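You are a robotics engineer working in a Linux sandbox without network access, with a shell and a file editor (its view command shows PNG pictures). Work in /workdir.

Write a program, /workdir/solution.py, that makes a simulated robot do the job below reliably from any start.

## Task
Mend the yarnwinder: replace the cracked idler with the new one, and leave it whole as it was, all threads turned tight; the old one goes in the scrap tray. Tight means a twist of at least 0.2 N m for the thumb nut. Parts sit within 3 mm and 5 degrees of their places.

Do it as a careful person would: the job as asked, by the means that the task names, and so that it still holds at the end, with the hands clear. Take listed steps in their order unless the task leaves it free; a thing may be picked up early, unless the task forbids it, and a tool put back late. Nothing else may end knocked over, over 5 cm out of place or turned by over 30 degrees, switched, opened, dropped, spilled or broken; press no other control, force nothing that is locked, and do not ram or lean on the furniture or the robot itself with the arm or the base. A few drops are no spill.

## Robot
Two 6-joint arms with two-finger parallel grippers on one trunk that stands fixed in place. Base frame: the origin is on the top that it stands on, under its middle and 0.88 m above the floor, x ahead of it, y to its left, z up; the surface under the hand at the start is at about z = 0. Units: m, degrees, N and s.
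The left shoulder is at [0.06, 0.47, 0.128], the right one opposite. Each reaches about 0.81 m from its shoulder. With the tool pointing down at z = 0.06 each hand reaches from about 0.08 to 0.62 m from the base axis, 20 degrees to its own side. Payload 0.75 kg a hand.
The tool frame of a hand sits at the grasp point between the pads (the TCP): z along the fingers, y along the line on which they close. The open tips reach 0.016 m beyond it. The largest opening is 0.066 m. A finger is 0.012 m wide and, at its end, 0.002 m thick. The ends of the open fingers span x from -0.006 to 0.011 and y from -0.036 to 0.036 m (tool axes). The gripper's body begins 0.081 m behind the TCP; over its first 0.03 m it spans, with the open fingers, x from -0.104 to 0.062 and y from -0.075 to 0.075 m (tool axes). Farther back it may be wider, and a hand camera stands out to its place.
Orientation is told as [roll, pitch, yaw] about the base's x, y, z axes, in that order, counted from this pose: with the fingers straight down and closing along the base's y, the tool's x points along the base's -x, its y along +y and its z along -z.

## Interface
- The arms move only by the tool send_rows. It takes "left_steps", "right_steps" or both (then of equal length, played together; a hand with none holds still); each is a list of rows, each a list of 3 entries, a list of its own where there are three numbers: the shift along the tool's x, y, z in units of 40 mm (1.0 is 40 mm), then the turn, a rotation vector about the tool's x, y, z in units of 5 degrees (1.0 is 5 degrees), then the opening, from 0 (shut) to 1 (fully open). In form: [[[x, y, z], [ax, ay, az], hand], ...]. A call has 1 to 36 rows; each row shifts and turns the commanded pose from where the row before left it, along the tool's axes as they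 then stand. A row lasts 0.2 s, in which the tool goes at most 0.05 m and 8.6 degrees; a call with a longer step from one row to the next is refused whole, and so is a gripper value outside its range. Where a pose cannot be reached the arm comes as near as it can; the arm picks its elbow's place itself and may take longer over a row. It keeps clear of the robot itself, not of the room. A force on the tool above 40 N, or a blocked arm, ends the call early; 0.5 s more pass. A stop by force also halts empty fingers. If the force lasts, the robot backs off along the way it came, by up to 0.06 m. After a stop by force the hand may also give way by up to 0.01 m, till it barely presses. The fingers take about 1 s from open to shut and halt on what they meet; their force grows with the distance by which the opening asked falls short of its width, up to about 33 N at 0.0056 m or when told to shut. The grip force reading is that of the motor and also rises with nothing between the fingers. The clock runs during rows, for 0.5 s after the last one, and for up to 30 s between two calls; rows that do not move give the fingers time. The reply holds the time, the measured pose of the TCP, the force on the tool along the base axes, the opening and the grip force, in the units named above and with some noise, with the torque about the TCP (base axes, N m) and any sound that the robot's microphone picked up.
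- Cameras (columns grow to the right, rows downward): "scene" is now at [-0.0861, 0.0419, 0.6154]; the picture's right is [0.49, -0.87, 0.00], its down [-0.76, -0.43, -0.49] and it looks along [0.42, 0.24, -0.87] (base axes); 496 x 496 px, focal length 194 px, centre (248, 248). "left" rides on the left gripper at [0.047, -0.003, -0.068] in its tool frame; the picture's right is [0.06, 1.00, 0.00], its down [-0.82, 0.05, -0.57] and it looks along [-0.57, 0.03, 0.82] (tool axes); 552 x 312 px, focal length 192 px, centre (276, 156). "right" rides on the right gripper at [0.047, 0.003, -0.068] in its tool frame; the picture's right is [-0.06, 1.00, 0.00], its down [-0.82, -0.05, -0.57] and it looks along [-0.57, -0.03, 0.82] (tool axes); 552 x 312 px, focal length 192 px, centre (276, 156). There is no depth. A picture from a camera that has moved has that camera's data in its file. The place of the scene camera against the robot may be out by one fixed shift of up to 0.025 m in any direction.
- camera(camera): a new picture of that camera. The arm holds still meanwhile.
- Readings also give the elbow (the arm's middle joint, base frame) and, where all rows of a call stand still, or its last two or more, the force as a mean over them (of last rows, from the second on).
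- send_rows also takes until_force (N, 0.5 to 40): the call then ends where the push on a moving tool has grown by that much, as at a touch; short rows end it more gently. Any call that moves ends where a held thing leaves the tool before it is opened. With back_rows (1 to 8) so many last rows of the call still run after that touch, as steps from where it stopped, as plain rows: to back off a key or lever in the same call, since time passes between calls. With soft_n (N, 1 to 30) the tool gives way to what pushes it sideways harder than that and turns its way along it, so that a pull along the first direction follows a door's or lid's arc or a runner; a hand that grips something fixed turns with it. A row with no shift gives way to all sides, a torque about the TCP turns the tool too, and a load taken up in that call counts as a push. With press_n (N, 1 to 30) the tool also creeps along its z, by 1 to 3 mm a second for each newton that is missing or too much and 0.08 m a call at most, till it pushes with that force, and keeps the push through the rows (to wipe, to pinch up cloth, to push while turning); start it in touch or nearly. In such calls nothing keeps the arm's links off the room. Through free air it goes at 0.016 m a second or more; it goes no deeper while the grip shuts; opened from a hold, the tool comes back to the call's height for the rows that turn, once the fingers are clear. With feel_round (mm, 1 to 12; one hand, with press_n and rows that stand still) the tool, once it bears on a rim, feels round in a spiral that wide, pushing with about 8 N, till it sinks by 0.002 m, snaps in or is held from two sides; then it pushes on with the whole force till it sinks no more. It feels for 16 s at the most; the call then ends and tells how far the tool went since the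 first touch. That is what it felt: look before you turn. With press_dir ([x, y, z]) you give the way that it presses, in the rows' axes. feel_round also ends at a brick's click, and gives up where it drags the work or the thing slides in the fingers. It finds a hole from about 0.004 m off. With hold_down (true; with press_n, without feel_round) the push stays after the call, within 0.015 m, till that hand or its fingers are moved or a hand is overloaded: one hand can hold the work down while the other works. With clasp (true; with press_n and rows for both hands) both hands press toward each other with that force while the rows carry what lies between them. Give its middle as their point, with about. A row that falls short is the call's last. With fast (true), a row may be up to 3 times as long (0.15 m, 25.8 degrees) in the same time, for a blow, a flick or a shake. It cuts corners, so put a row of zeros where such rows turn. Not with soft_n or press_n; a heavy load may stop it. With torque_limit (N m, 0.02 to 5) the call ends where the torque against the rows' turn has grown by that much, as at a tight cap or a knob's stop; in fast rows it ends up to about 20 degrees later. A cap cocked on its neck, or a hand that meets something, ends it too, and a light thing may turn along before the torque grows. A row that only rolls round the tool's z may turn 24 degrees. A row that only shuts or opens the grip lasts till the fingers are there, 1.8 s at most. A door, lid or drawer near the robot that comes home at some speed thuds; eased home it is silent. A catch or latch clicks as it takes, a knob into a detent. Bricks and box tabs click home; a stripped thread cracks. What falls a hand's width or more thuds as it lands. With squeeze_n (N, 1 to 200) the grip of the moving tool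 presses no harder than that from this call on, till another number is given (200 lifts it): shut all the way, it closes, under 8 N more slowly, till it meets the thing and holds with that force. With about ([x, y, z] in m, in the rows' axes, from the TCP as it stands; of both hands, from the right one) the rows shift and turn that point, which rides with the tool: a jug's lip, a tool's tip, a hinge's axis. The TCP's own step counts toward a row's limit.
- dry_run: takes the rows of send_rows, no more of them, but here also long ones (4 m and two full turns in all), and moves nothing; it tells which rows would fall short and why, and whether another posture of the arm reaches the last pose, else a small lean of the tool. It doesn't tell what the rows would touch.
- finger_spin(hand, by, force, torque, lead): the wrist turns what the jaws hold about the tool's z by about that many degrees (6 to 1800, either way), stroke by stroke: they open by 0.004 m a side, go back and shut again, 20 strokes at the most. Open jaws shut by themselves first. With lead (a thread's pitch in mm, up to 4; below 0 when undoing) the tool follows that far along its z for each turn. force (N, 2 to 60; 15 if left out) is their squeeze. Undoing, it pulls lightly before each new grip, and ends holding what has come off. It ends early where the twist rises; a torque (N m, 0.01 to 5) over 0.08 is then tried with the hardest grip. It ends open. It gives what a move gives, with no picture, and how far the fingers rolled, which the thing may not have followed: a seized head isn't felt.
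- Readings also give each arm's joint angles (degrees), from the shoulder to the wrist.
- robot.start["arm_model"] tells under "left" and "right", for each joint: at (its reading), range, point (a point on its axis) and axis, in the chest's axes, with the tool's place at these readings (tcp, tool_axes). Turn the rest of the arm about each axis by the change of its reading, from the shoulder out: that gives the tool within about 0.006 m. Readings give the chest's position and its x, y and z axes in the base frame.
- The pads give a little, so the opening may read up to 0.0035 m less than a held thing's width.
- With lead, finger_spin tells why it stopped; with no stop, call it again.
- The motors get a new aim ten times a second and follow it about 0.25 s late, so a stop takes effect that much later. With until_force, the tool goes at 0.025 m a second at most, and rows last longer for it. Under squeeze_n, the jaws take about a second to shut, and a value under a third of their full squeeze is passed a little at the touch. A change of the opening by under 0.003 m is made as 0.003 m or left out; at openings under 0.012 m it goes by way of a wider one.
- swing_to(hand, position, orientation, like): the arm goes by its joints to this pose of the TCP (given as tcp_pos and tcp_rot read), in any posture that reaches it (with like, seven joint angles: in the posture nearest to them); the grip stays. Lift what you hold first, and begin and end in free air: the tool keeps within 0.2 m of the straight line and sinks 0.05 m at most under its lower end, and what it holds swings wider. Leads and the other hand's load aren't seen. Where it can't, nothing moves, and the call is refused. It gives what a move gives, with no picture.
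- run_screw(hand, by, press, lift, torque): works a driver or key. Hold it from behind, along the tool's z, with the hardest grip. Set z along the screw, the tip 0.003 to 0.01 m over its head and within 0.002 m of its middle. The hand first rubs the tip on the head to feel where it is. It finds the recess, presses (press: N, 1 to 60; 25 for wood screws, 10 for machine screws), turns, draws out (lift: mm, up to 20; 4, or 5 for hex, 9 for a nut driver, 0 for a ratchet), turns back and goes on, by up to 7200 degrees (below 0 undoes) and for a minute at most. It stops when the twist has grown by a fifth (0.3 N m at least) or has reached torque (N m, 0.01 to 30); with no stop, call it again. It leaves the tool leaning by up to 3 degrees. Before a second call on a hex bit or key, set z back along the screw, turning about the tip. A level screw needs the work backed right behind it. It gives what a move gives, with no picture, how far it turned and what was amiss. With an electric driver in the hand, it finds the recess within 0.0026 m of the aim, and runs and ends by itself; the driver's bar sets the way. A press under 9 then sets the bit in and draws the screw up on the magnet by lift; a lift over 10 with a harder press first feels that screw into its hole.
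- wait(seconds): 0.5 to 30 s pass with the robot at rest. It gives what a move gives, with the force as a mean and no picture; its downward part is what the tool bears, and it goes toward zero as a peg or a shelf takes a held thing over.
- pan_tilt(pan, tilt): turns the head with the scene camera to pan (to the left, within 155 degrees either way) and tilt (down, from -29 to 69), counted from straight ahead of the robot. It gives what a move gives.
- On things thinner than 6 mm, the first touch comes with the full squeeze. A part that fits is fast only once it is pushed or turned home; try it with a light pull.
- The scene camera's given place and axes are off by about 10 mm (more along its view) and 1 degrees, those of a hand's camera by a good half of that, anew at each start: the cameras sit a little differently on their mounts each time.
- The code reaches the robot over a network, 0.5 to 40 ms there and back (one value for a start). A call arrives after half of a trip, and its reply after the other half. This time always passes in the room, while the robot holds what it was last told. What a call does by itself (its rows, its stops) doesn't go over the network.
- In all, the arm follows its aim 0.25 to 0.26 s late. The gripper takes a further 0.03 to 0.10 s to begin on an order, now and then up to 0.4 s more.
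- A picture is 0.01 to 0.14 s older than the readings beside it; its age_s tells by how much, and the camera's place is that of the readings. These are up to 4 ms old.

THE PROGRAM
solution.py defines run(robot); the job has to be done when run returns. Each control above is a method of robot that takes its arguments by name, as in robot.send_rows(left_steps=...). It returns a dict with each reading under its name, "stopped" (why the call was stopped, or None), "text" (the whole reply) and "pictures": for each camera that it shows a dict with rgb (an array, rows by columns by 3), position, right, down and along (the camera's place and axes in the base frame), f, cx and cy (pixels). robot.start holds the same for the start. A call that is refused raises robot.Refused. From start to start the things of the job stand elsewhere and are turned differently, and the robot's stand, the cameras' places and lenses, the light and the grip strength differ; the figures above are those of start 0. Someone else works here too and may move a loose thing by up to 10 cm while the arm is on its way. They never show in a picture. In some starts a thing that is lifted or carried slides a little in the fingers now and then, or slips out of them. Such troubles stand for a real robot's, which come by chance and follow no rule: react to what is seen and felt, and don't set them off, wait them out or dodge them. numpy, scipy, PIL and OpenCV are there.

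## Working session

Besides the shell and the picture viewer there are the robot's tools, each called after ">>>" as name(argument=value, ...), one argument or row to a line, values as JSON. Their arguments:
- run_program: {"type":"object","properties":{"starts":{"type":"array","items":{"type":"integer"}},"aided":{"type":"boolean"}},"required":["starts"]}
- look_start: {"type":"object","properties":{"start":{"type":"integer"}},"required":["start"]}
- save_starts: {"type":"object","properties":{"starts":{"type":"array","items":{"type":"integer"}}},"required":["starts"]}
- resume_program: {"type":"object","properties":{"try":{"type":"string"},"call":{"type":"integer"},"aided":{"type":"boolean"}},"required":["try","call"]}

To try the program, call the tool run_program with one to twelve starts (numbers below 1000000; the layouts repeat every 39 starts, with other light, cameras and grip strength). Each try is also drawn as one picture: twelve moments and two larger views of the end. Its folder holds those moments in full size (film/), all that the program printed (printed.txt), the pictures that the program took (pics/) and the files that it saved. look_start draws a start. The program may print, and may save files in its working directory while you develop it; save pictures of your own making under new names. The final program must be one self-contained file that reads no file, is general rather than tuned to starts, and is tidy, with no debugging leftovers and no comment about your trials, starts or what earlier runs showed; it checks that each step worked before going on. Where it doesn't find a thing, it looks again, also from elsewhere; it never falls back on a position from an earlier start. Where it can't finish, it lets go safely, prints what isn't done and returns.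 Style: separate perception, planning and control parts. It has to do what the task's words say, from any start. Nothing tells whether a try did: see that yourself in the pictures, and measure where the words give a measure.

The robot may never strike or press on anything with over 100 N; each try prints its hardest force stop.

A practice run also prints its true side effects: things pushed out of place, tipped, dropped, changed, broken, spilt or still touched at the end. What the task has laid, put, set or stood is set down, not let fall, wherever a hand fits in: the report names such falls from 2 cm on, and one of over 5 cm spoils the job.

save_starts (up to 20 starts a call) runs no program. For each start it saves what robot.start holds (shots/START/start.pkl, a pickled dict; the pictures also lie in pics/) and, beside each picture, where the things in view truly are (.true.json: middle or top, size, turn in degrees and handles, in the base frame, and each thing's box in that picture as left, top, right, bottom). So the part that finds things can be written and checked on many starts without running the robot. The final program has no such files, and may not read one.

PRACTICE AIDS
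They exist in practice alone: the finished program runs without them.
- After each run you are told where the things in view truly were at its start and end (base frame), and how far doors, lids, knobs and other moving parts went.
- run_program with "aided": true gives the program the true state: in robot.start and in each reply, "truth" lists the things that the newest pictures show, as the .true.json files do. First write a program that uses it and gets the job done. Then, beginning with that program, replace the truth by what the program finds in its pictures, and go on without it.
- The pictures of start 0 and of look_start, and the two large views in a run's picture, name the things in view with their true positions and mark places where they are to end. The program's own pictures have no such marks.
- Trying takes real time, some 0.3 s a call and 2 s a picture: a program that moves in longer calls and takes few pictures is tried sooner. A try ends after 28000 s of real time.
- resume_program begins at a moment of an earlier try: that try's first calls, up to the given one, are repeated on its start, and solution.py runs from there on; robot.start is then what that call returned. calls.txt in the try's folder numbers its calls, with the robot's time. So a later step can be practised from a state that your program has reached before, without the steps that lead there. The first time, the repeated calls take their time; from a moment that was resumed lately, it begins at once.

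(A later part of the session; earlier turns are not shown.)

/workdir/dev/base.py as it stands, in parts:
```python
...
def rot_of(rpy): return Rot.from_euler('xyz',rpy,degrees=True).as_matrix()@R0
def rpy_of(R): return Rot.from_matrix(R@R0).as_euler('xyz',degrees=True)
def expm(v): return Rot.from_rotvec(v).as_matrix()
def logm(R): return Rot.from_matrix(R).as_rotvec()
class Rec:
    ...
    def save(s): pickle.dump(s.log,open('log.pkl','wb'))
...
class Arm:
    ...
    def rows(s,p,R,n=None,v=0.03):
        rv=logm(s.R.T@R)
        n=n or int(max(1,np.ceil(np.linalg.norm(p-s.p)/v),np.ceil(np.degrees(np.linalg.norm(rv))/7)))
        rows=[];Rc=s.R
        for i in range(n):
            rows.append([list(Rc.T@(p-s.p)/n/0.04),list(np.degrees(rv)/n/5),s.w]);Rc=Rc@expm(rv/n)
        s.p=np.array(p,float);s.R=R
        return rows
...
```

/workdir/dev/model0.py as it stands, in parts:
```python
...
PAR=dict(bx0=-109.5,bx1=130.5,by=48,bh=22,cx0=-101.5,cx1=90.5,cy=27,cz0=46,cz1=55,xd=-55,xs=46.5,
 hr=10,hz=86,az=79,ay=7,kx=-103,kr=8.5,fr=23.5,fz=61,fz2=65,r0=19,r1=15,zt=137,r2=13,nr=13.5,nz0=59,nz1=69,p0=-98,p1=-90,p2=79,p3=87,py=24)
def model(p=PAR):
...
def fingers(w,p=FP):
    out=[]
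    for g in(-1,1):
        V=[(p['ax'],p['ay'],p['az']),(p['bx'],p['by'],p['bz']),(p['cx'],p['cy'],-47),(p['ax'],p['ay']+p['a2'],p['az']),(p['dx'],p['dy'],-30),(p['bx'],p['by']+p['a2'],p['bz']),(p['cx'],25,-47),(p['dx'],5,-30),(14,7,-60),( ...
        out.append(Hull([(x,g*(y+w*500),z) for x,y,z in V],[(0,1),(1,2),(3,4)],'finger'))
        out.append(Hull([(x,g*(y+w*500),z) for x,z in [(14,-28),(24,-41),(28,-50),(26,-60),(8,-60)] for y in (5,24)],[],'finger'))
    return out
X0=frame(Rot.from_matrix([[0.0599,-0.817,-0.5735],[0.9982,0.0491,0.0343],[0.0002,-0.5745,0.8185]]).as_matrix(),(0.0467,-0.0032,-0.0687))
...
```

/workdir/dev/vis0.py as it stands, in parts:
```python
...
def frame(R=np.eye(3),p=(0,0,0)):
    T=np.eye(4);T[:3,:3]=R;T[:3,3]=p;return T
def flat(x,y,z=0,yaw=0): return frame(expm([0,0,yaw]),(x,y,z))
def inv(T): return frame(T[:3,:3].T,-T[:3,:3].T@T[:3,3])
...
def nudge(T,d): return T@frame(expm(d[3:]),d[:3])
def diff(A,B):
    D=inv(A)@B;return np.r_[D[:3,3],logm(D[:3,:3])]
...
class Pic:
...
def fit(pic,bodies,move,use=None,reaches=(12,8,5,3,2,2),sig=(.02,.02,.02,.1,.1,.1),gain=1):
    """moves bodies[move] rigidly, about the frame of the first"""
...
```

```bash
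cd /workdir && cat > dev/ctl0.py <<'E'
from model0 import *
PAR.update(bh=24,xd=-55.5,xs=47,hr=11,az=80,fr=24,fz=60,r0=18,r1=14.8,zt=136,r2=12,nz0=58.6,nz1=68.4)
BAND=np.radians([.22,1.05,.55,.25,.3,.22])
def down(W,x,y,z,yaw=0,pitch=0): return W@frame(expm([0,0,np.radians(yaw)])@expm([0,np.radians(pitch),0])@R0,np.array([x,y,z])/1000)
class Hand:
    def __init__(s,robot,h='left',model=None):
        s.robot=robot;s.h=h;s.K=Kin((model or robot.start['arm_model'])[h]);s.w=1.;s.off=np.zeros(6);s.lag=np.zeros(6);s.X=X0
        s.take(robot.start)
    def take(s,r):
        s.r=r;h=s.h;s.q=s.K.ik(np.array(r[h+'_tcp_pos']),rot_of(r[h+'_tcp_rot']),qof(r,h));return r
    def fk(s,q): p,R,_=s.K.fk(q);return frame(R,p)
    def pose(s): return s.fk(s.q+s.off)
    def ik(s,T,q): return s.K.ik(T[:3,3],T[:3,:3],q+s.off)-s.off
    def play(s,cmds,still=0,**kw):
        A=s.fk(s.q+s.lag);rows=[]
        for c in cmds:
            B=s.fk(c);d=diff(A,B);rows.append([list(d[:3]/.04),list(np.degrees(d[3:])/5),s.w]);A=B
        q0=s.q;r=s.take(s.robot.send_rows(**{s.h+'_steps':rows+[[[0,0,0],[0,0,0],s.w]]*still},**kw))
        s.raw=cmds[-1]-s.q;s.lag=np.clip(s.raw,-BAND,BAND);return r
    def move(s,T,v=.025,tol=np.radians(.04),**kw):
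        A=s.pose();d=T[:3,3]-A[:3,3];rv=logm(A[:3,:3].T@T[:3,:3]);n=int(max(1,np.ceil(np.linalg.norm(d)/v),np.ceil(np.degrees(np.linalg.norm(rv))/5)))
        q=s.q;lag=s.lag.copy();cmds=[]
        for i in range(1,n+1):
            q1=s.ik(frame(A[:3,:3]@expm(rv*i/n),A[:3,3]+d*i/n),q);m=np.abs(q1-q)>tol/n;lag[m]=(BAND*np.sign(q1-q))[m];cmds.append(q1+lag);q=q1
        for k in range(0,n,30): r=s.play(cmds[k:k+30],**kw)
        return r
    def err(s,T):
        A=s.pose();return np.r_[(A[:3,3]-T[:3,3])*1000,np.degrees(logm(A[:3,:3]@T[:3,:3].T))].round(1)
    def settle(s,T,n=4,tol=.6,verbose=False):
        for i in range(n):
            e=s.err(T)
            if np.linalg.norm(e[:2])<tol and abs(e[2])<1.5 and np.abs(e[3:]).max()<.6: break
            s.move(T)
            if verbose: print('   settle',s.err(T),np.degrees(s.raw).round(2))
        return s.err(T)
    def grip(s,w,still=0,**kw):
        s.w=w;return s.take(s.robot.send_rows(**{s.h+'_steps':[[[0,0,0],[0,0,0],w]]*(1+still)},**kw))
    def pic(s):
        p=Pic(s.robot.camera(camera=s.h)['pictures'][s.h]);p.r=s.r;return p
    def look(s,W,names,M=None,reaches=(12,8,5,3,2,2),extra=[]):
        M=M or model();p=s.pic();C=inv(s.pose()@s.X)@W
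        b=[(C,M[k]) for k in names]+[(inv(s.X),fingers(s.r[s.h+'_width']))]+[(inv(s.X)@T,m) for T,m in extra]
        b,e=fit(p,b,list(range(len(names))),reaches=reaches,sig=(.01,.01,.01,.03,.03,.03));T=W@inv(b[0][0])@inv(s.X);old=s.pose()
        s.off=s.K.ik(T[:3,3],T[:3,:3],s.q+s.off)-s.q
        print('   look',round(e['w'].sum()),s.err(old),np.degrees(s.off).round(2));return p
    def show(s,tag='',W=None):
        r=s.r;h=s.h;T=inv(W)@s.pose() if W is not None else s.pose()
        print(f"{r['clock']:6.1f} {tag}",(T[:3,3]*1000).round(1),rpy_of(T[:3,:3]).round(1),'F',r[h+'_ft_force'],'T',r[h+'_torque'],'w',r[h+'_width'],r[h+'_grasp_force'],r['stopped'] or '',*[l for l in r['text'].split('\n') if not l.startswith(('left','right','clock','chest','head','stopped'))])
def tr(r,*names):
    for t in r.get('truth') or []:
        if t['name'] in names: print('      ',t['name'],t['centre'],t['yaw'],t['tilt'])
def setup0(robot):
    st=pickle.load(open('/workdir/shots/0/start.pkl','rb'))
    a=Hand(robot,model=st['arm_model']);a.X=nudge(X0,pickle.load(open('/workdir/dev/fp.pkl','rb'))[1][0]);a.off=np.radians([.87,.9,-.9,-3.9,1.95,.45])
    return a,flat(.302,.103,0,np.radians(-69))
def wrap(main):
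    def run(robot):
        robot=Rec(robot)
        try: main(robot)
        finally: robot.save()
    return run
E
cat > solution.py <<'E'
import sys; sys.path.insert(0,'/workdir/dev')
from ctl0 import *
@wrap
def run(robot):
    a,W=setup0(robot);ALL=['base','cover','crank','cone','nut']
    a.move(down(W,-100,0,260));a.move(down(W,47,0,175));print(a.settle(down(W,47,0,175),verbose=True));a.look(W,ALL)
    T=down(W,47,0,120);a.move(T);print(a.err(T));a.settle(T,verbose=True);a.look(W,ALL);a.settle(T,verbose=True)
    a.grip(0,3);a.show('shut',W);p=a.pic()
    for i in range(14):
        a.take(robot.send_rows(left_steps=[[[0,0,-.125],[0,0,0],0]]));a.show('pull',W)
        if i%2: tr(robot.camera(camera='left'),'yarnwinder base','winding cone')
E
```

```text
(no output)
```

>>> run_program(
  starts=[0],
  aided=true,
)

```text
start 0: the program ran to its end; ended at 28 s after 40 calls; force stops 0; side effects: mend cone is still touched; picture: runs/007_start0/film.png
truly, at the start (base frame, m): yarnwinder base middle [0.306, 0.093, 0.059], turned -69.0 degrees; drive wheel middle [0.282, 0.155, 0.043], turned -69.0 degrees; new idler middle [0.215, 0.28, 0.008], turned -80.0 degrees; wheel cover middle [0.3, 0.108, 0.051], turned -69.0 degrees; thumb nut middle [0.302, 0.103, 0.062], turned -69.0 degrees; winder crank middle [0.274, 0.176, 0.087], turned -69.0 degrees; winding cone middle [0.319, 0.06, 0.099], turned -69.0 degrees; cracked idler middle [0.302, 0.103, 0.035], turned -69.0 degrees; scrap tray top [0.348, 0.327, 0.004], turned -82.0 degrees; scrap tray middle [0.348, 0.327, 0.014], turned -82.0 degrees; bag sealer plug middle [0.393, -0.57, 0.085], turned -90.0 degrees; stapler arm middle [0.25, 0.499, 0.041], turned to -0.0 degrees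 (shut 0.0, open 9.0); paste pot middle [0.51, 0.4, 0.015], turned -90.0 degrees; stapler middle [0.25, 0.5, 0.016], turned -90.0 degrees; mount board card middle [0.45, 0.52, 0.002], turned -90.0 degrees; kitchen scale tare button middle [0.214, -0.425, 0.019], slid to -0.0 (shut 0.0, open 0.002)
truly, at the end (base frame, m): yarnwinder base middle [0.313, 0.084, 0.096], turned -67.0 degrees; new idler middle [0.215, 0.28, 0.008], turned -80.0 degrees; wheel cover middle [0.308, 0.095, 0.083], turned -67.0 degrees; thumb nut middle [0.309, 0.094, 0.096], turned -67.0 degrees; winder crank middle [0.277, 0.17, 0.09], turned -67.0 degrees; winding cone middle [0.321, 0.066, 0.151], turned -68.0 degrees; scrap tray top [0.348, 0.327, 0.004], turned -82.0 degrees; yarnwinder leaflet middle [0.53, 0.145, 0.133], turned -90.0 degrees; carded fat quarter middle [0.25, -0.14, 0.008], turned 0.0 degrees; bag sealer plug middle [0.393, -0.57, 0.085], turned -90.0 degrees; rolled tape measure middle [0.39, -0.15, 0.009], turned 90.0 degrees; scrap tray middle [0.348, 0.327, 0.014], turned -82.0 degrees; kitchen scale tare button middle [0.214, -0.425, 0.019], slid to -0.0 (shut 0.0, open 0.002); kitchen scale middle [0.3, -0.37, 0.009], turned -90.0 degrees; button blank middle [0.566, -0.103, 0.009], turned 90.0 degrees; button blank middle [0.566, -0.15, 0.009], turned 90.0 degrees
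truly, parts that move: stapler arm turns from 0 (shut) to 9 (open) degrees: -0 at the start, -0 to -0 on the way, -0 at the end; kitchen scale tare button slides from 0 (shut) to 2 (open) mm: -0 at the start, -0 to -0 on the way, -0 at the end
]
   settle [-0.1 -1.3 -0.5 -0.  -0.  -0.1] [-0.31 -1.27  0.82 -0.25 -0.34 -0.11]
   settle [ 0.3  0.2 -2.5  0.2 -0.1  0. ] [-0.28 -1.23  0.36 -0.   -0.07  0.08]
  17.4 shut [ 46.8   1.4 117.9] [0.1 0.2 0.3] F [7.7, -13.2, 0.6] T [0.1, -0.1, -0.03] w 0.0308 32.8 
  18.1 pull [ 46.5   1.6 118.1] [0.1 0.2 0.4] F [4.9, -9.1, -5.6] T [-0.54, -0.43, 0.01] w 0.0308 33.1 
  18.9 pull [ 45.3   1.6 120.2] [0.  0.5 0.5] F [-2.1, 0.9, -15.8] T [-0.59, -0.47, 0.04] w 0.0308 33.2 
       yarnwinder base [0.306, 0.093, 0.059] -69.0 0
       winding cone [0.319, 0.061, 0.102] -69.0 1
  19.6 pull [ 43.7   0.7 122.2] [-0.2  1.1  0.5] F [-4.5, 5.2, -19.6] T [-0.67, -0.45, 0.04] w 0.0308 32.5 
  20.3 pull [ 42.6   1.3 125.9] [-0.3  1.5  0.6] F [-7.3, 8.8, -20.6] T [-0.63, -0.29, 0.02] w 0.0308 32.9 
       yarnwinder base [0.305, 0.096, 0.063] -69.0 2
       winding cone [0.318, 0.064, 0.108] -69.0 2
  21.1 pull [ 41.3   2.6 129.3] [-0.2  1.9  0.7] F [-8.1, 11.8, -22.7] T [-0.64, -0.26, 0.03] w 0.0308 32.2 
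  21.8 pull [ 40.2   4.  132.9] [-0.2  2.2  0.9] F [-9.2, 12.6, -23.6] T [-0.61, -0.21, 0.1] w 0.0308 33.0 
       yarnwinder base [0.306, 0.098, 0.068] -68.0 5
       winding cone [0.319, 0.067, 0.114] -69.0 4
  22.5 pull [ 40.1   4.  135.9] [-0.3  2.4  1. ] F [-6.1, 10.0, -24.4] T [-0.62, -0.27, 0.1] w 0.0308 33.1 
  23.3 pull [ 40.6   4.3 142.3] [-0.3  2.3  1.2] F [-7.4, 10.4, -25.0] T [-0.62, -0.28, 0.04] w 0.0308 33.3 
       yarnwinder base [0.308, 0.095, 0.075] -68.0 9
       winding cone [0.32, 0.067, 0.124] -68.0 8
  24.0 pull [ 41.    4.5 147.4] [-0.3  2.3  1.2] F [-7.7, 11.0, -24.5] T [-0.64, -0.3, 0.02] w 0.0308 32.8 
  24.7 pull [ 40.8   4.4 150.5] [-0.3  2.5  1.3] F [-7.7, 11.3, -24.6] T [-0.61, -0.24, 0.03] w 0.0308 33.0 
       yarnwinder base [0.309, 0.092, 0.081] -67.0 13
       winding cone [0.32, 0.066, 0.132] -68.0 11
  25.5 pull [ 41.    4.6 156.2] [-0.3  2.4  1.3] F [-6.9, 9.8, -25.6] T [-0.64, -0.26, 0.06] w 0.0308 32.8 
  26.2 pull [ 40.6   4.7 160.3] [-0.3  2.5  1.3] F [-7.1, 10.1, -25.4] T [-0.64, -0.28, 0.03] w 0.0308 32.9 
       yarnwinder base [0.311, 0.088, 0.089] -67.0 17
       winding cone [0.321, 0.066, 0.142] -68.0 16
  26.9 pull [ 40.9   5.  165.2] [-0.3  2.4  1.4] F [-8.5, 10.4, -26.7] T [-0.62, -0.28, 0.04] w 0.0308 33.3 
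  27.7 pull [ 40.7   5.  169.3] [-0.3  2.5  1.3] F [-7.4, 10.8, -26.1] T [-0.66, -0.26, 0.04] w 0.0308 33.0 
       yarnwinder base [0.313, 0.084, 0.096] -67.0 22
       winding cone [0.321, 0.066, 0.151] -68.0 20
```

```bash
cd /workdir && head -n 28 $(ls -d runs/* | tail -1)/printed.txt
```

```text
   settle [-0.7 -2.2 -6.6  0.8  0.5 -0.2] [-0.43 -2.15  1.07  0.26 -0.63  0.21]
   settle [-0.8  0.2 -0.9  0.1  0.1 -0. ] [-0.27 -1.    0.3   0.2  -0.21  0.19]
   settle [ 2.2  0.5  2.6  0.1 -0.3  0.2] [-0.1   0.92  0.16  0.07 -0.2   0.09]
   settle [ 0.   0.9 -1.2  0.4 -0.1 -0. ] [ 0.16 -1.07  0.36  0.53 -0.33 -0.27]
[ 0.   0.9 -1.2  0.4 -0.1 -0. ]
   look 194 [ 0.6 -1.1 -0.4 -0.   0.   0.1] [ 0.86  1.2  -1.32 -3.86  2.07  0.49]
[-0.5  1.4  0.9 -0.2  0.1 -0.4]
   settle [-0.7  1.1 -3.   0.4  0.1 -0.3] [ 0.17  0.95 -0.97 -0.15  0.45  0.51]
   settle [ 0.7 -0.   0.9  0.  -0.2  0.4] [-0.21 -1.04 -0.39  0.4   0.22 -0.16]
   settle [ 0.1  0.  -1.9 -0.3  0.3  0.3] [-0.04 -1.06  0.22 -0.14  0.12 -0.3 ]
   settle [ 0.3 -0.3 -0.5 -0.2 -0.   0. ] [ 0.28 -1.   -0.74 -0.36  0.65 -0.18]
   look 176 [-0.2  1.1  0.2  0.   0.   0.1] [ 0.81  1.   -1.03 -3.83  2.02  0.51]
   settle [-1.5 -0.1  0.7  0.3 -0.1 -0.3] [-0.03  1.12 -0.52 -0.01  0.05 -0.14]
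   settle [-0.9 -1.5  0.1 -0.1  0.2 -0.1] [-0.33  0.88 -0.22  0.06 -0.45 -0.16]
   settle [-0.1 -1.3 -0.5 -0.  -0.  -0.1] [-0.31 -1.27  0.82 -0.25 -0.34 -0.11]
   settle [ 0.3  0.2 -2.5  0.2 -0.1  0. ] [-0.28 -1.23  0.36 -0.   -0.07  0.08]
  17.4 shut [ 46.8   1.4 117.9] [0.1 0.2 0.3] F [7.7, -13.2, 0.6] T [0.1, -0.1, -0.03] w 0.0308 32.8 
  18.1 pull [ 46.5   1.6 118.1] [0.1 0.2 0.4] F [4.9, -9.1, -5.6] T [-0.54, -0.43, 0.01] w 0.0308 33.1 
  18.9 pull [ 45.3   1.6 120.2] [0.  0.5 0.5] F [-2.1, 0.9, -15.8] T [-0.59, -0.47, 0.04] w 0.0308 33.2 
       yarnwinder base [0.306, 0.093, 0.059] -69.0 0
       winding cone [0.319, 0.061, 0.102] -69.0 1
  19.6 pull [ 43.7   0.7 122.2] [-0.2  1.1  0.5] F [-4.5, 5.2, -19.6] T [-0.67, -0.45, 0.04] w 0.0308 32.5 
  20.3 pull [ 42.6   1.3 125.9] [-0.3  1.5  0.6] F [-7.3, 8.8, -20.6] T [-0.63, -0.29, 0.02] w 0.0308 32.9 
       yarnwinder base [0.305, 0.096, 0.063] -69.0 2
       winding cone [0.318, 0.064, 0.108] -69.0 2
  21.1 pull [ 41.3   2.6 129.3] [-0.2  1.9  0.7] F [-8.1, 11.8, -22.7] T [-0.64, -0.26, 0.03] w 0.0308 32.2 
  21.8 pull [ 40.2   4.  132.9] [-0.2  2.2  0.9] F [-9.2, 12.6, -23.6] T [-0.61, -0.21, 0.1] w 0.0308 33.0 
       yarnwinder base [0.306, 0.098, 0.068] -68.0 5
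```

```bash
cd /workdir && python3 -c "import matplotlib; print(matplotlib.__version__)"; cat > solution.py <<'E'
import sys; sys.path.insert(0,'/workdir/dev')
from ctl0 import *
@wrap
def run(robot):
    a,W=setup0(robot)
    a.move(down(W,-100,0,260));a.move(down(W,-50,-110,200));a.move(down(W,-50,-110,90))
    c=a.q+a.lag;rec=[]
    def step(d,n=1,still=0):
        nonlocal c
        a.lag=c-a.q
        a.play([c+d*(i+1)/n for i in range(n)],still=still);c=c+d
        rec.append(np.r_[a.r['clock'],np.degrees(c),np.degrees(a.q),a.r['left_ft_force'],a.r['left_torque']])
    u=np.radians([.05,.12,.1,.08,.08,.05])
    for s in [1]*40+[-1]*60+[1]*40: step(u*s)
    for k in range(3):
        for s in [1]*4+[-1]*4: step(u*s*10,4)
    for k in range(3):
        for s in [1]*4+[-1]*4: step(u*s*10,1)
    for k in range(3):
        for s in [1,-1]: step(u*s*40,10);step(u*0);step(u*0)
    np.save('rec.npy',np.array(rec))
E
```

```text
Traceback (most recent call last):
  File "<string>", line 1, in <module>
    import matplotlib; print(matplotlib.__version__)
    ^^^^^^^^^^^^^^^^^
ModuleNotFoundError: No module named 'matplotlib'
```

>>> run_program(
  starts=[0],
)

```text
start 0: the program ran to its end; ended at 182 s after 209 calls; force stops 0; side effects: none; picture: runs/008_start0/film.png
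truly, at the start (base frame, m): yarnwinder base middle [0.306, 0.093, 0.059], turned -69.0 degrees; drive wheel middle [0.282, 0.155, 0.043], turned -69.0 degrees; new idler middle [0.215, 0.28, 0.008], turned -80.0 degrees; wheel cover middle [0.3, 0.108, 0.051], turned -69.0 degrees; thumb nut middle [0.302, 0.103, 0.062], turned -69.0 degrees; winder crank middle [0.274, 0.176, 0.087], turned -69.0 degrees; winding cone middle [0.319, 0.06, 0.099], turned -69.0 degrees; cracked idler middle [0.302, 0.103, 0.035], turned -69.0 degrees; scrap tray top [0.348, 0.327, 0.004], turned -82.0 degrees; scrap tray middle [0.348, 0.327, 0.014], turned -82.0 degrees; bag sealer plug middle [0.393, -0.57, 0.085], turned -90.0 degrees; stapler arm middle [0.25, 0.499, 0.041], turned to -0.0 degrees (shut 0.0, open 9.0); paste pot middle [0.51, 0.4, 0.015], turned -90.0 degrees; stapler middle [0.25, 0.5, 0.016], turned -90.0 degrees; mount board card middle [0.45, 0.52, 0.002], turned -90.0 degrees; kitchen scale tare button middle [0.214, -0.425, 0.019], slid to -0.0 (shut 0.0, open 0.002)
truly, at the end (base frame, m): yarnwinder base middle [0.306, 0.093, 0.059], turned -69.0 degrees; drive wheel middle [0.282, 0.155, 0.043], turned -69.0 degrees; new idler middle [0.215, 0.28, 0.008], turned -80.0 degrees; wheel cover middle [0.3, 0.108, 0.051], turned -69.0 degrees; thumb nut middle [0.302, 0.103, 0.062], turned -69.0 degrees; winding cone middle [0.319, 0.06, 0.099], turned -69.0 degrees; cracked idler middle [0.302, 0.103, 0.035], turned -69.0 degrees; scrap tray top [0.348, 0.327, 0.004], turned -82.0 degrees; scrap tray middle [0.348, 0.327, 0.014], turned -82.0 degrees; bag sealer plug middle [0.393, -0.57, 0.085], turned -90.0 degrees; carded fat quarter middle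 [0.25, -0.14, 0.008], turned 0.0 degrees; kitchen scale tare button middle [0.214, -0.425, 0.019], slid to -0.0 (shut 0.0, open 0.002); kitchen scale middle [0.3, -0.37, 0.009], turned -90.0 degrees; yarnwinder leaflet middle [0.53, 0.145, 0.133], turned -90.0 degrees; rolled tape measure middle [0.39, -0.15, 0.009], turned 90.0 degrees; stapler middle [0.25, 0.5, 0.016], turned -90.0 degrees
truly, parts that move: stapler arm turns from 0 (shut) to 9 (open) degrees: -0 at the start, -0 to -0 on the way, -0 at the end; kitchen scale tare button slides from 0 (shut) to 2 (open) mm: -0 at the start, -0 to -0 on the way, -0 at the end
```

```bash
cd /workdir && cat > plot.py <<'E'
import cv2,numpy as np
def panel(curves,w=600,h=300,title=''):
    im=np.full((h,w,3),255,np.uint8);X=np.concatenate([c[0] for c in curves]);Y=np.concatenate([c[1] for c in curves])
    x0,x1,y0,y1=X.min(),X.max()+1e-9,Y.min(),Y.max()+1e-9
    f=lambda x,y:(int(45+(x-x0)/(x1-x0)*(w-55)),int(h-20-(y-y0)/(y1-y0)*(h-40)))
    for t in np.linspace(0,1,5):
        y=y0+t*(y1-y0);x=x0+t*(x1-x0);cv2.line(im,f(x0,y),f(x1,y),(220,)*3);cv2.putText(im,'%.2f'%y,(0,f(x0,y)[1]),0,.4,(0,0,0));cv2.putText(im,'%.1f'%x,(f(x,y0)[0]-20,h-4),0,.4,(0,0,0))
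    for (x,y),col in zip(curves,[(200,0,0),(0,0,220),(0,150,0),(0,150,200),(150,0,150),(0,0,0)]*5):
        P=[f(a,b) for a,b in zip(x,y)];cv2.polylines(im,[np.array(P)],False,col,1,cv2.LINE_AA)
        for p in P: cv2.circle(im,p,2,col,-1)
    cv2.putText(im,title,(50,14),0,.5,(0,0,0));return im
def grid(ims,cols,out='v/a.png'):
    while len(ims)%cols: ims.append(ims[0]*0+255)
    cv2.imwrite(out,np.vstack([np.hstack(ims[r:r+cols]) for r in range(0,len(ims),cols)]))
E
python3 - <<'E'
import glob
from plot import *
r=np.load(sorted(glob.glob('runs/*/rec.npy'))[-1]);ims=[]
for j in range(6):
    c,q=r[:,1+j],r[:,7+j]
    ims.append(panel([(c[a:b],(c-q)[a:b]) for a,b in[(0,140),(140,164),(164,188),(188,999)]],560,330,f'J{j+1} lag vs cmd'))
grid(ims,3)
E
```

```text
(no output)
```

View /workdir/v/a.png

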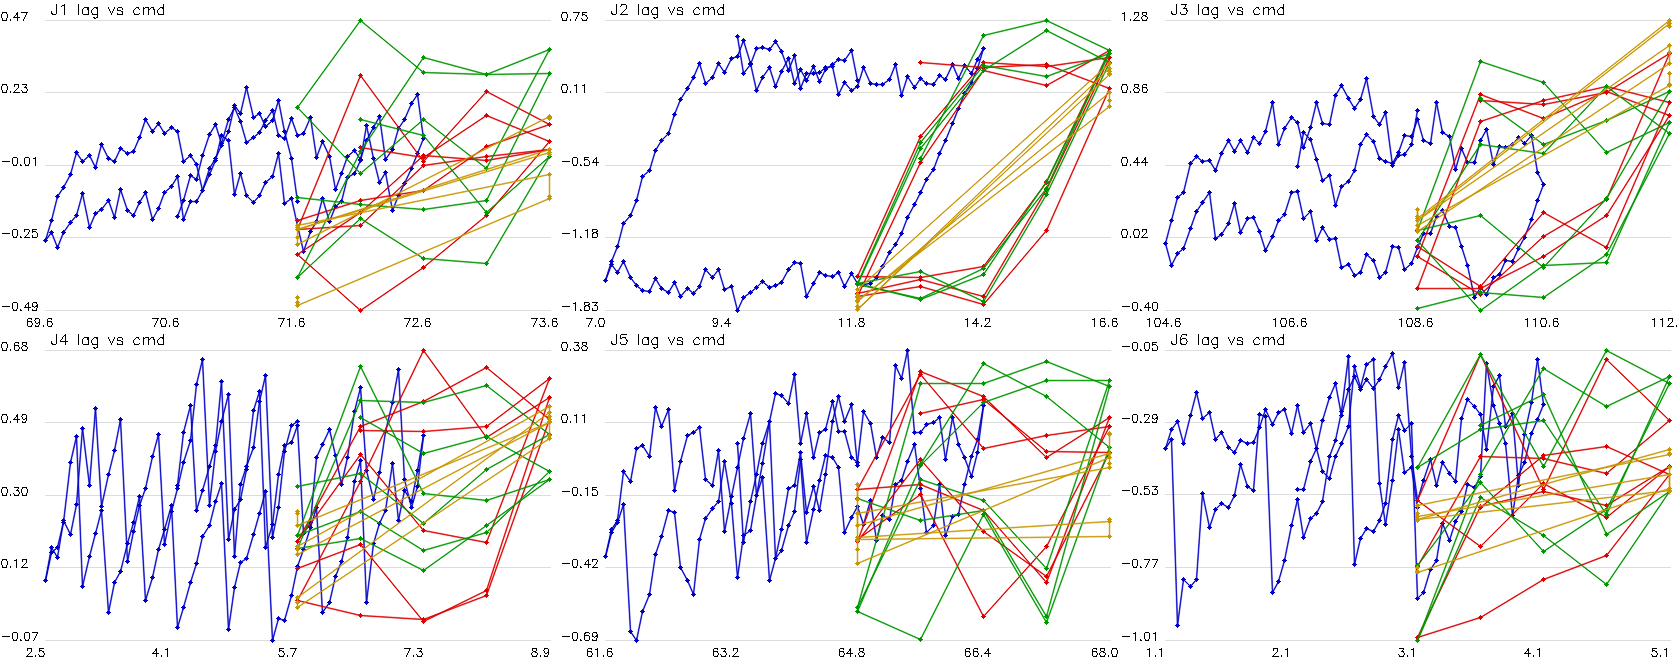

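```bash
cd /workdir && python3 - <<'E'
import glob,sys;sys.path.insert(0,'dev')
from plot import *
from model0 import *
K=Kin(pickle.load(open('shots/0/start.pkl','rb'))['arm_model']['left'])
r=np.load(sorted(glob.glob('runs/*/rec.npy'))[-1]);ims=[]
E=[]
for x in r:
    pc,Rc,J=K.fk(np.radians(x[1:7]));p,R,_=K.fk(np.radians(x[7:13]));a=np.radians(-x[7]);Z=expm([0,0,-a])
    F=x[13:16];Jw=J[:3,:3]-np.cross(J[3:,:3].T,R[:,2]*.2).T
    E.append(np.r_[Z@(pc-p)*1000,Z@np.degrees(logm(Rc@R.T)),Jw.T@F,Z@x[16:19]])
E=np.array(E);n=np.arange(len(E))
for j,t in enumerate('radial tangential z rx ry rz tau1 tau2 tau3'.split()): ims.append(panel([(n[a:b],E[a:b,j]) for a,b in[(0,140),(140,164),(164,188),(188,999)]],600,260,t))
grid(ims,3)
E
```

```text
(no output)
```

View /workdir/v/a.png

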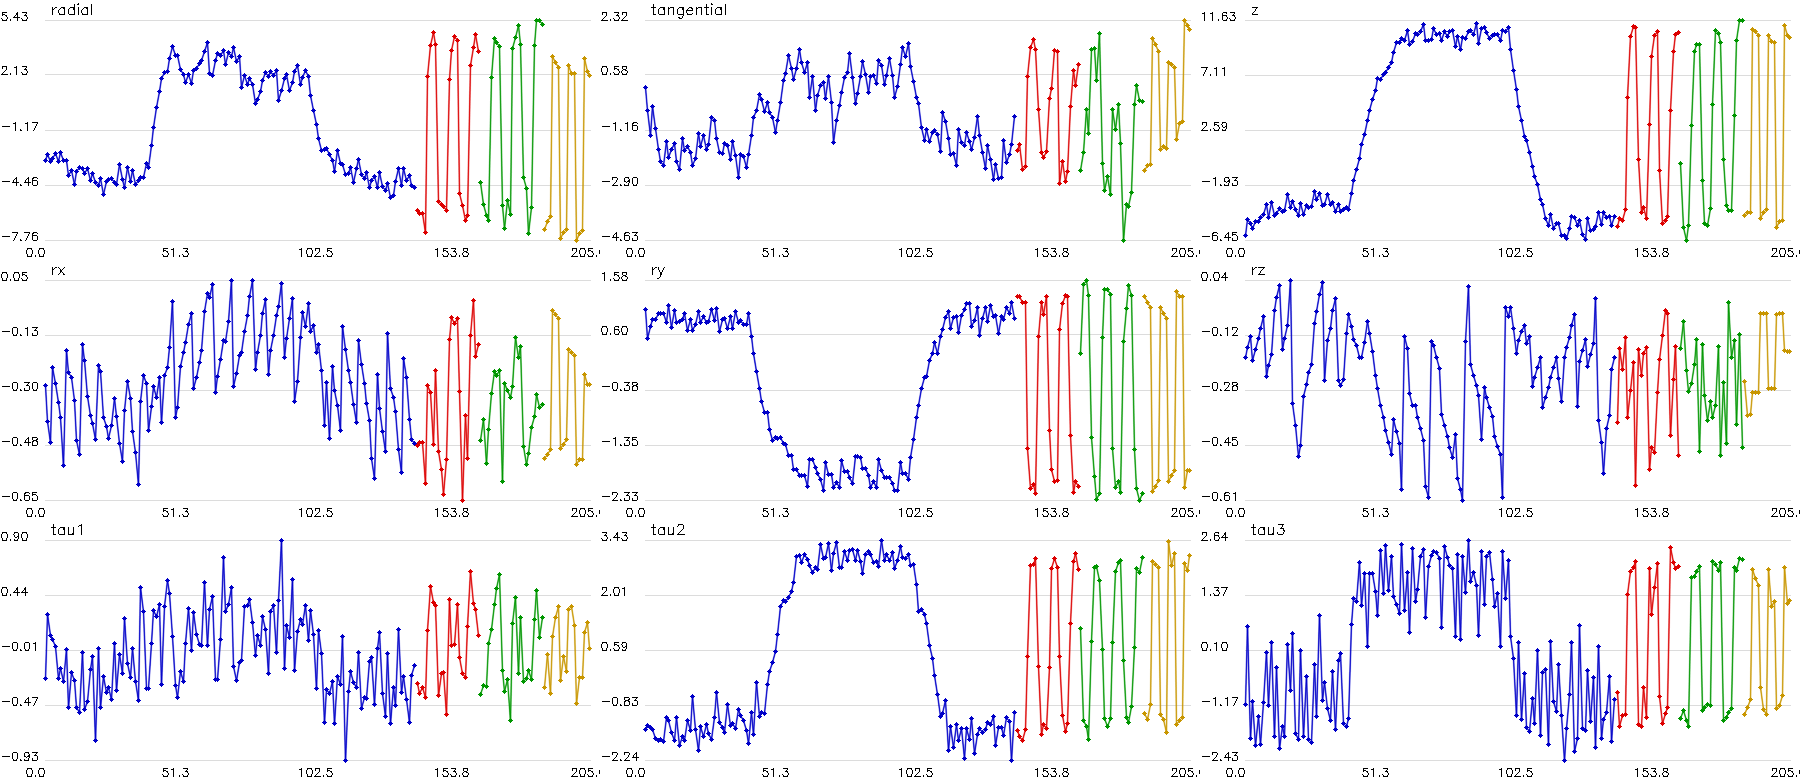

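```bash
cd /workdir && sed -i 's/^BAND=.*/BAND=np.radians([.12,.98,.38,.1,.15,.1])/' dev/ctl0.py && cat >> dev/ctl0.py <<'E'
MIR=np.diag([1.,-1,1,1])
X0R=MIR@X0@np.diag([-1.,1,1,1])
def fingerfit(a,p):
    b=[(inv(a.X),fingers(a.r[a.h+'_width']))]
    b,e=fit(p,b,[0],reaches=(25,16,12,8,5,3,2,2),sig=(.006,.006,.006,.006,.006,.006));a.X=inv(b[0][0]);print('   fingers',round(e['w'].sum()),np.median(np.abs(e['r'])).round(2),a.X[:3,3]*1000)
def save(name,*hands): pickle.dump([(h.X,h.off,h.lag,h.w) for h in hands],open(f'/workdir/dev/ck_{name}.pkl','wb'))
def load(name,robot):
    m=pickle.load(open('/workdir/shots/0/start.pkl','rb'))['arm_model'];out=[]
    for h,st in zip(('left','right'),pickle.load(open(f'/workdir/dev/ck_{name}.pkl','rb'))):
        a=Hand(robot,h,m);a.X,a.off,a.lag,a.w=st;out.append(a)
    return out+[flat(.302,.103,0,np.radians(-69))]
E
cat > solution.py <<'E'
import sys; sys.path.insert(0,'/workdir/dev')
from ctl0 import *
@wrap
def run(robot):
    a,W=setup0(robot);ALL=['base','cover','crank','cone','nut']
    b=Hand(robot,'right');b.X=X0R
    b.move(flat(0,0)@frame(R0,(.25,-.25,.25)));fingerfit(b,b.pic())
    b.move(down(W,150,-70,200,135,-10));b.look(W,ALL,reaches=(25,20,16,12,8,5,3,2,2));b.look(W,ALL)
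    b.move(down(W,120,-40,120,135,-45));b.look(W,ALL);b.grip(0)
    T=down(W,81+11*.707,-11*.707,55+11+12,135,-45);b.move(T);b.look(W,ALL);print(b.settle(T,tol=1.))
    b.take(robot.send_rows(right_steps=[[[0,0,0],[0,0,0],0]]*25,press_n=22,press_dir=list(b.pose()[:3,:3].T@[0,0,-1]),hold_down=True));b.show('press',W);b.pic()
    a.take(b.r)
    a.move(down(W,-100,0,260));a.move(down(W,47,0,175,90));a.look(W,ALL)
    T=down(W,47,0,122,90);a.move(T);print(a.err(T));a.look(W,ALL);print(a.settle(T,tol=1))
    a.grip(0,3);a.show('shut',W);p=a.pic();save('a',a,b);print('calls',len(robot.log)-1)
    for i in range(16):
        a.take(robot.send_rows(left_steps=[[[0,0,-.125],[0,0,0],0]]));a.show('pull',W)
        if i%2: tr(robot.camera(camera='right'),'yarnwinder base','winding cone')
E
```

```text
(no output)
```

>>> run_program(
  starts=[0],
  aided=true,
)

```text
start 0: the program ran to its end; ended at 48 s after 51 calls; force stops 7, the hardest at 52 N; side effects: mend base is still touched; picture: runs/009_start0/film.png
truly, at the start (base frame, m): yarnwinder base middle [0.306, 0.093, 0.059], turned -69.0 degrees; drive wheel middle [0.282, 0.155, 0.043], turned -69.0 degrees; new idler middle [0.215, 0.28, 0.008], turned -80.0 degrees; wheel cover middle [0.3, 0.108, 0.051], turned -69.0 degrees; thumb nut middle [0.302, 0.103, 0.062], turned -69.0 degrees; winder crank middle [0.274, 0.176, 0.087], turned -69.0 degrees; winding cone middle [0.319, 0.06, 0.099], turned -69.0 degrees; cracked idler middle [0.302, 0.103, 0.035], turned -69.0 degrees; scrap tray top [0.348, 0.327, 0.004], turned -82.0 degrees; scrap tray middle [0.348, 0.327, 0.014], turned -82.0 degrees; bag sealer plug middle [0.393, -0.57, 0.085], turned -90.0 degrees; stapler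 arm middle [0.25, 0.499, 0.041], turned to -0.0 degrees (shut 0.0, open 9.0); paste pot middle [0.51, 0.4, 0.015], turned -90.0 degrees; stapler middle [0.25, 0.5, 0.016], turned -90.0 degrees; mount board card middle [0.45, 0.52, 0.002], turned -90.0 degrees; kitchen scale tare button middle [0.214, -0.425, 0.019], slid to -0.0 (shut 0.0, open 0.002)
truly, at the end (base frame, m): yarnwinder base middle [0.299, 0.075, 0.059], turned -59.0 degrees; drive wheel middle [0.265, 0.131, 0.043], turned -59.0 degrees; new idler middle [0.215, 0.28, 0.008], turned -80.0 degrees; wheel cover middle [0.291, 0.088, 0.051], turned -59.0 degrees; thumb nut middle [0.293, 0.084, 0.062], turned -59.0 degrees; winder crank middle [0.253, 0.15, 0.087], turned -59.0 degrees; winding cone middle [0.317, 0.044, 0.099], turned -48.0 degrees; scrap tray top [0.348, 0.327, 0.004], turned -82.0 degrees; rolled tape measure middle [0.39, -0.15, 0.009], turned 90.0 degrees; carded fat quarter middle [0.25, -0.14, 0.008], turned 0.0 degrees; yarnwinder leaflet middle [0.53, 0.145, 0.133], turned -90.0 degrees; button blank middle [0.566, -0.103, 0.009], turned 90.0 degrees; button blank middle [0.566, -0.15, 0.009], turned 90.0 degrees; scrap tray middle [0.348, 0.327, 0.014], turned -82.0 degrees; button blank middle [0.614, -0.104, 0.009], turned 90.0 degrees; blank tray middle [0.59, -0.15, 0.01], turned 90.0 degrees
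truly, parts that move: stapler arm turns from 0 (shut) to 9 (open) degrees: -0 at the start, -0 to -0 on the way, -0 at the end; kitchen scale tare button slides from 0 (shut) to 2 (open) mm: -0 at the start, -0 to -0 on the way, -0 at the end
5.7, 9.4, -8.4] T [-0.3, -0.31, 0.06] w 0.0 24.2  stops so far: 7, the hardest at 52 N
       yarnwinder base [0.299, 0.075, 0.059] -59.0 0
       winding cone [0.317, 0.044, 0.099] -48.0 0
  39.8 pull [ 42.7   3.2 189.1] [-4.8 -1.  91.2] F [-6.0, 7.1, -8.4] T [-0.25, -0.3, 0.06] w 0.0 23.9  stops so far: 7, the hardest at 52 N
  40.5 pull [ 42.    3.2 192. ] [-4.6 -1.  91.2] F [-4.6, 5.0, -8.3] T [-0.28, -0.33, 0.03] w 0.0 23.7  stops so far: 7, the hardest at 52 N
       yarnwinder base [0.299, 0.075, 0.059] -59.0 0
       winding cone [0.317, 0.044, 0.099] -48.0 0
  41.3 pull [ 42.2   3.2 198.9] [-4.8 -1.  91.2] F [-5.9, 6.4, -9.4] T [-0.29, -0.27, 0.03] w 0.0 24.3  stops so far: 7, the hardest at 52 N
  42.0 pull [ 41.5   3.2 203.3] [-4.7 -1.  91.2] F [-5.3, 6.0, -9.7] T [-0.24, -0.29, 0.02] w 0.0 24.2  stops so far: 7, the hardest at 52 N
       yarnwinder base [0.299, 0.075, 0.059] -59.0 0
       winding cone [0.317, 0.044, 0.099] -48.0 0
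  42.7 pull [ 41.    3.2 207.6] [-4.7 -1.  91.2] F [-3.3, 5.8, -10.0] T [-0.3, -0.28, 0.05] w 0.0 24.5  stops so far: 7, the hardest at 52 N
  43.5 pull [ 40.    3.9 211.8] [-4.5 -0.9 91.3] F [-3.3, 5.1, -9.5] T [-0.26, -0.29, 0.04] w 0.0 23.8  stops so far: 7, the hardest at 52 N
       yarnwinder base [0.299, 0.075, 0.059] -59.0 0
       winding cone [0.317, 0.044, 0.099] -48.0 0
  44.2 pull [ 39.3   4.  216.3] [-4.5 -0.9 91.4] F [-4.2, 4.7, -8.9] T [-0.27, -0.31, 0.0] w 0.0 24.2  stops so far: 7, the hardest at 52 N
  44.9 pull [ 39.4   4.  222.7] [-4.7 -1.  91.4] F [-3.9, 6.2, -9.6] T [-0.25, -0.28, 0.01] w 0.0 23.9  stops so far: 7, the hardest at 52 N
       yarnwinder base [0.299, 0.075, 0.059] -59.0 0
       winding cone [0.317, 0.044, 0.099] -48.0 0
  45.7 pull [ 38.6   3.9 228. ] [-4.8 -1.  91.4] F [-6.0, 8.1, -9.8] T [-0.28, -0.3, 0.0] w 0.0 23.9  stops so far: 7, the hardest at 52 N
  46.4 pull [ 38.2   3.8 234.1] [-4.9 -1.  91.5] F [-6.4, 7.6, -9.6] T [-0.27, -0.32, 0.03] w 0.0 24.2  stops so far: 7, the hardest at 52 N
       yarnwinder base [0.299, 0.075, 0.059] -59.0 0
       winding cone [0.317, 0.044, 0.099] -48.0 0
  47.2 pull [ 37.7   4.7 242. ] [-5.3 -1.  91.6] F [-8.1, 12.2, -11.0] T [-0.22, -0.32, -0.01] w 0.0 24.0  stops so far: 7, the hardest at 52 N
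  47.9 pull [ 36.1   5.1 247.7] [-5.3 -1.  91.7] F [-8.5, 11.3, -10.3] T [-0.31, -0.25, 0.0] w 0.0 24.3  stops so far: 7, the hardest at 52 N
       yarnwinder base [0.299, 0.075, 0.059] -59.0 0
       winding cone [0.317, 0.044, 0.099] -48.0 0
```

```bash
cd /workdir && head -n 22 $(ls -d runs/* | tail -1)/printed.txt
```

```text
   fingers 58 0.05 [ 46.1694   4.5598 -69.2873]
   look 298 [ 0.  -5.4  2.3  0.2  1.2  3.9] [-1.12 -0.61  0.42  1.86  0.72 -5.15]
   look 296 [ 0.6  1.4 -0.1  0.1 -0.   0.2] [-1.12 -0.39  0.13  1.91  0.68 -5.33]
   look 202 [-3.1 -0.8 -0.5 -0.4  0.6  0.6] [-1.13 -0.54  0.14  3.19  1.69 -6.71]
   look 180 [-1.8 -0.   0.1  0.3  0.4  0. ] [-1.11 -0.7   0.45  5.22  1.55 -8.36]
[-0.5  0.7  2.8  0.2 -0.   0. ]
  19.1 press [77.2  6.8 78.2] [ -1.9 -53.4 136.6] F [0.9, 2.3, -0.5] T [-0.04, 0.07, 0.05] w 0.0 0.1 stopped in row 19 (right hand): the force on the tool passed its limit at 40 N (the readings are from after the stop); the commanded pose is now the measured one stops so far: 1, the hardest at 40 N
   look 271 [ 3.8  5.5  0.8 -0.2 -0.1 -7.7] [ 0.16  0.08  0.23 -4.03  1.34 -7.95]
[-5.7 14.3 60.5 -2.7 -1.8 -8.1]
   look 263 [-0.8  2.7 -0.7 -0.4  0.1 -1.3] [-0.11 -0.71  1.57 -3.63  0.51 -9.55]
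[ 2.8  2.5 51.2 -4.8 -3.2  1. ]
  36.1 shut [ 45.1   3.4 172.4] [-5.5 -1.1 91.1] F [-4.6, 6.8, -4.4] T [-0.31, -0.28, -0.03] w 0.0 24.1  stops so far: 7, the hardest at 52 N
calls 27
  36.8 pull [ 44.3   3.5 174.9] [-5.2 -1.1 91.1] F [-7.7, 14.0, -7.7] T [-0.33, -0.23, -0.06] w 0.0 23.5  stops so far: 7, the hardest at 52 N
  37.5 pull [ 43.7   3.3 178.9] [-5.1 -1.1 91.1] F [-6.7, 11.5, -8.4] T [-0.34, -0.24, -0.03] w 0.0 24.0  stops so far: 7, the hardest at 52 N
       yarnwinder base [0.299, 0.075, 0.059] -59.0 0
       winding cone [0.317, 0.044, 0.099] -48.0 0
  38.3 pull [ 43.3   3.4 180.7] [-5.  -1.1 91.2] F [-4.7, 7.1, -6.8] T [-0.18, -0.23, 0.05] w 0.0 23.9  stops so far: 7, the hardest at 52 N
  39.0 pull [ 43.6   3.4 186.4] [-5.1 -1.1 91.1] F [-5.7, 9.4, -8.4] T [-0.3, -0.31, 0.06] w 0.0 24.2  stops so far: 7, the hardest at 52 N
       yarnwinder base [0.299, 0.075, 0.059] -59.0 0
       winding cone [0.317, 0.044, 0.099] -48.0 0
  39.8 pull [ 42.7   3.2 189.1] [-4.8 -1.  91.2] F [-6.0, 7.1, -8.4] T [-0.25, -0.3, 0.06] w 0.0 23.9  stops so far: 7, the hardest at 52 N
```

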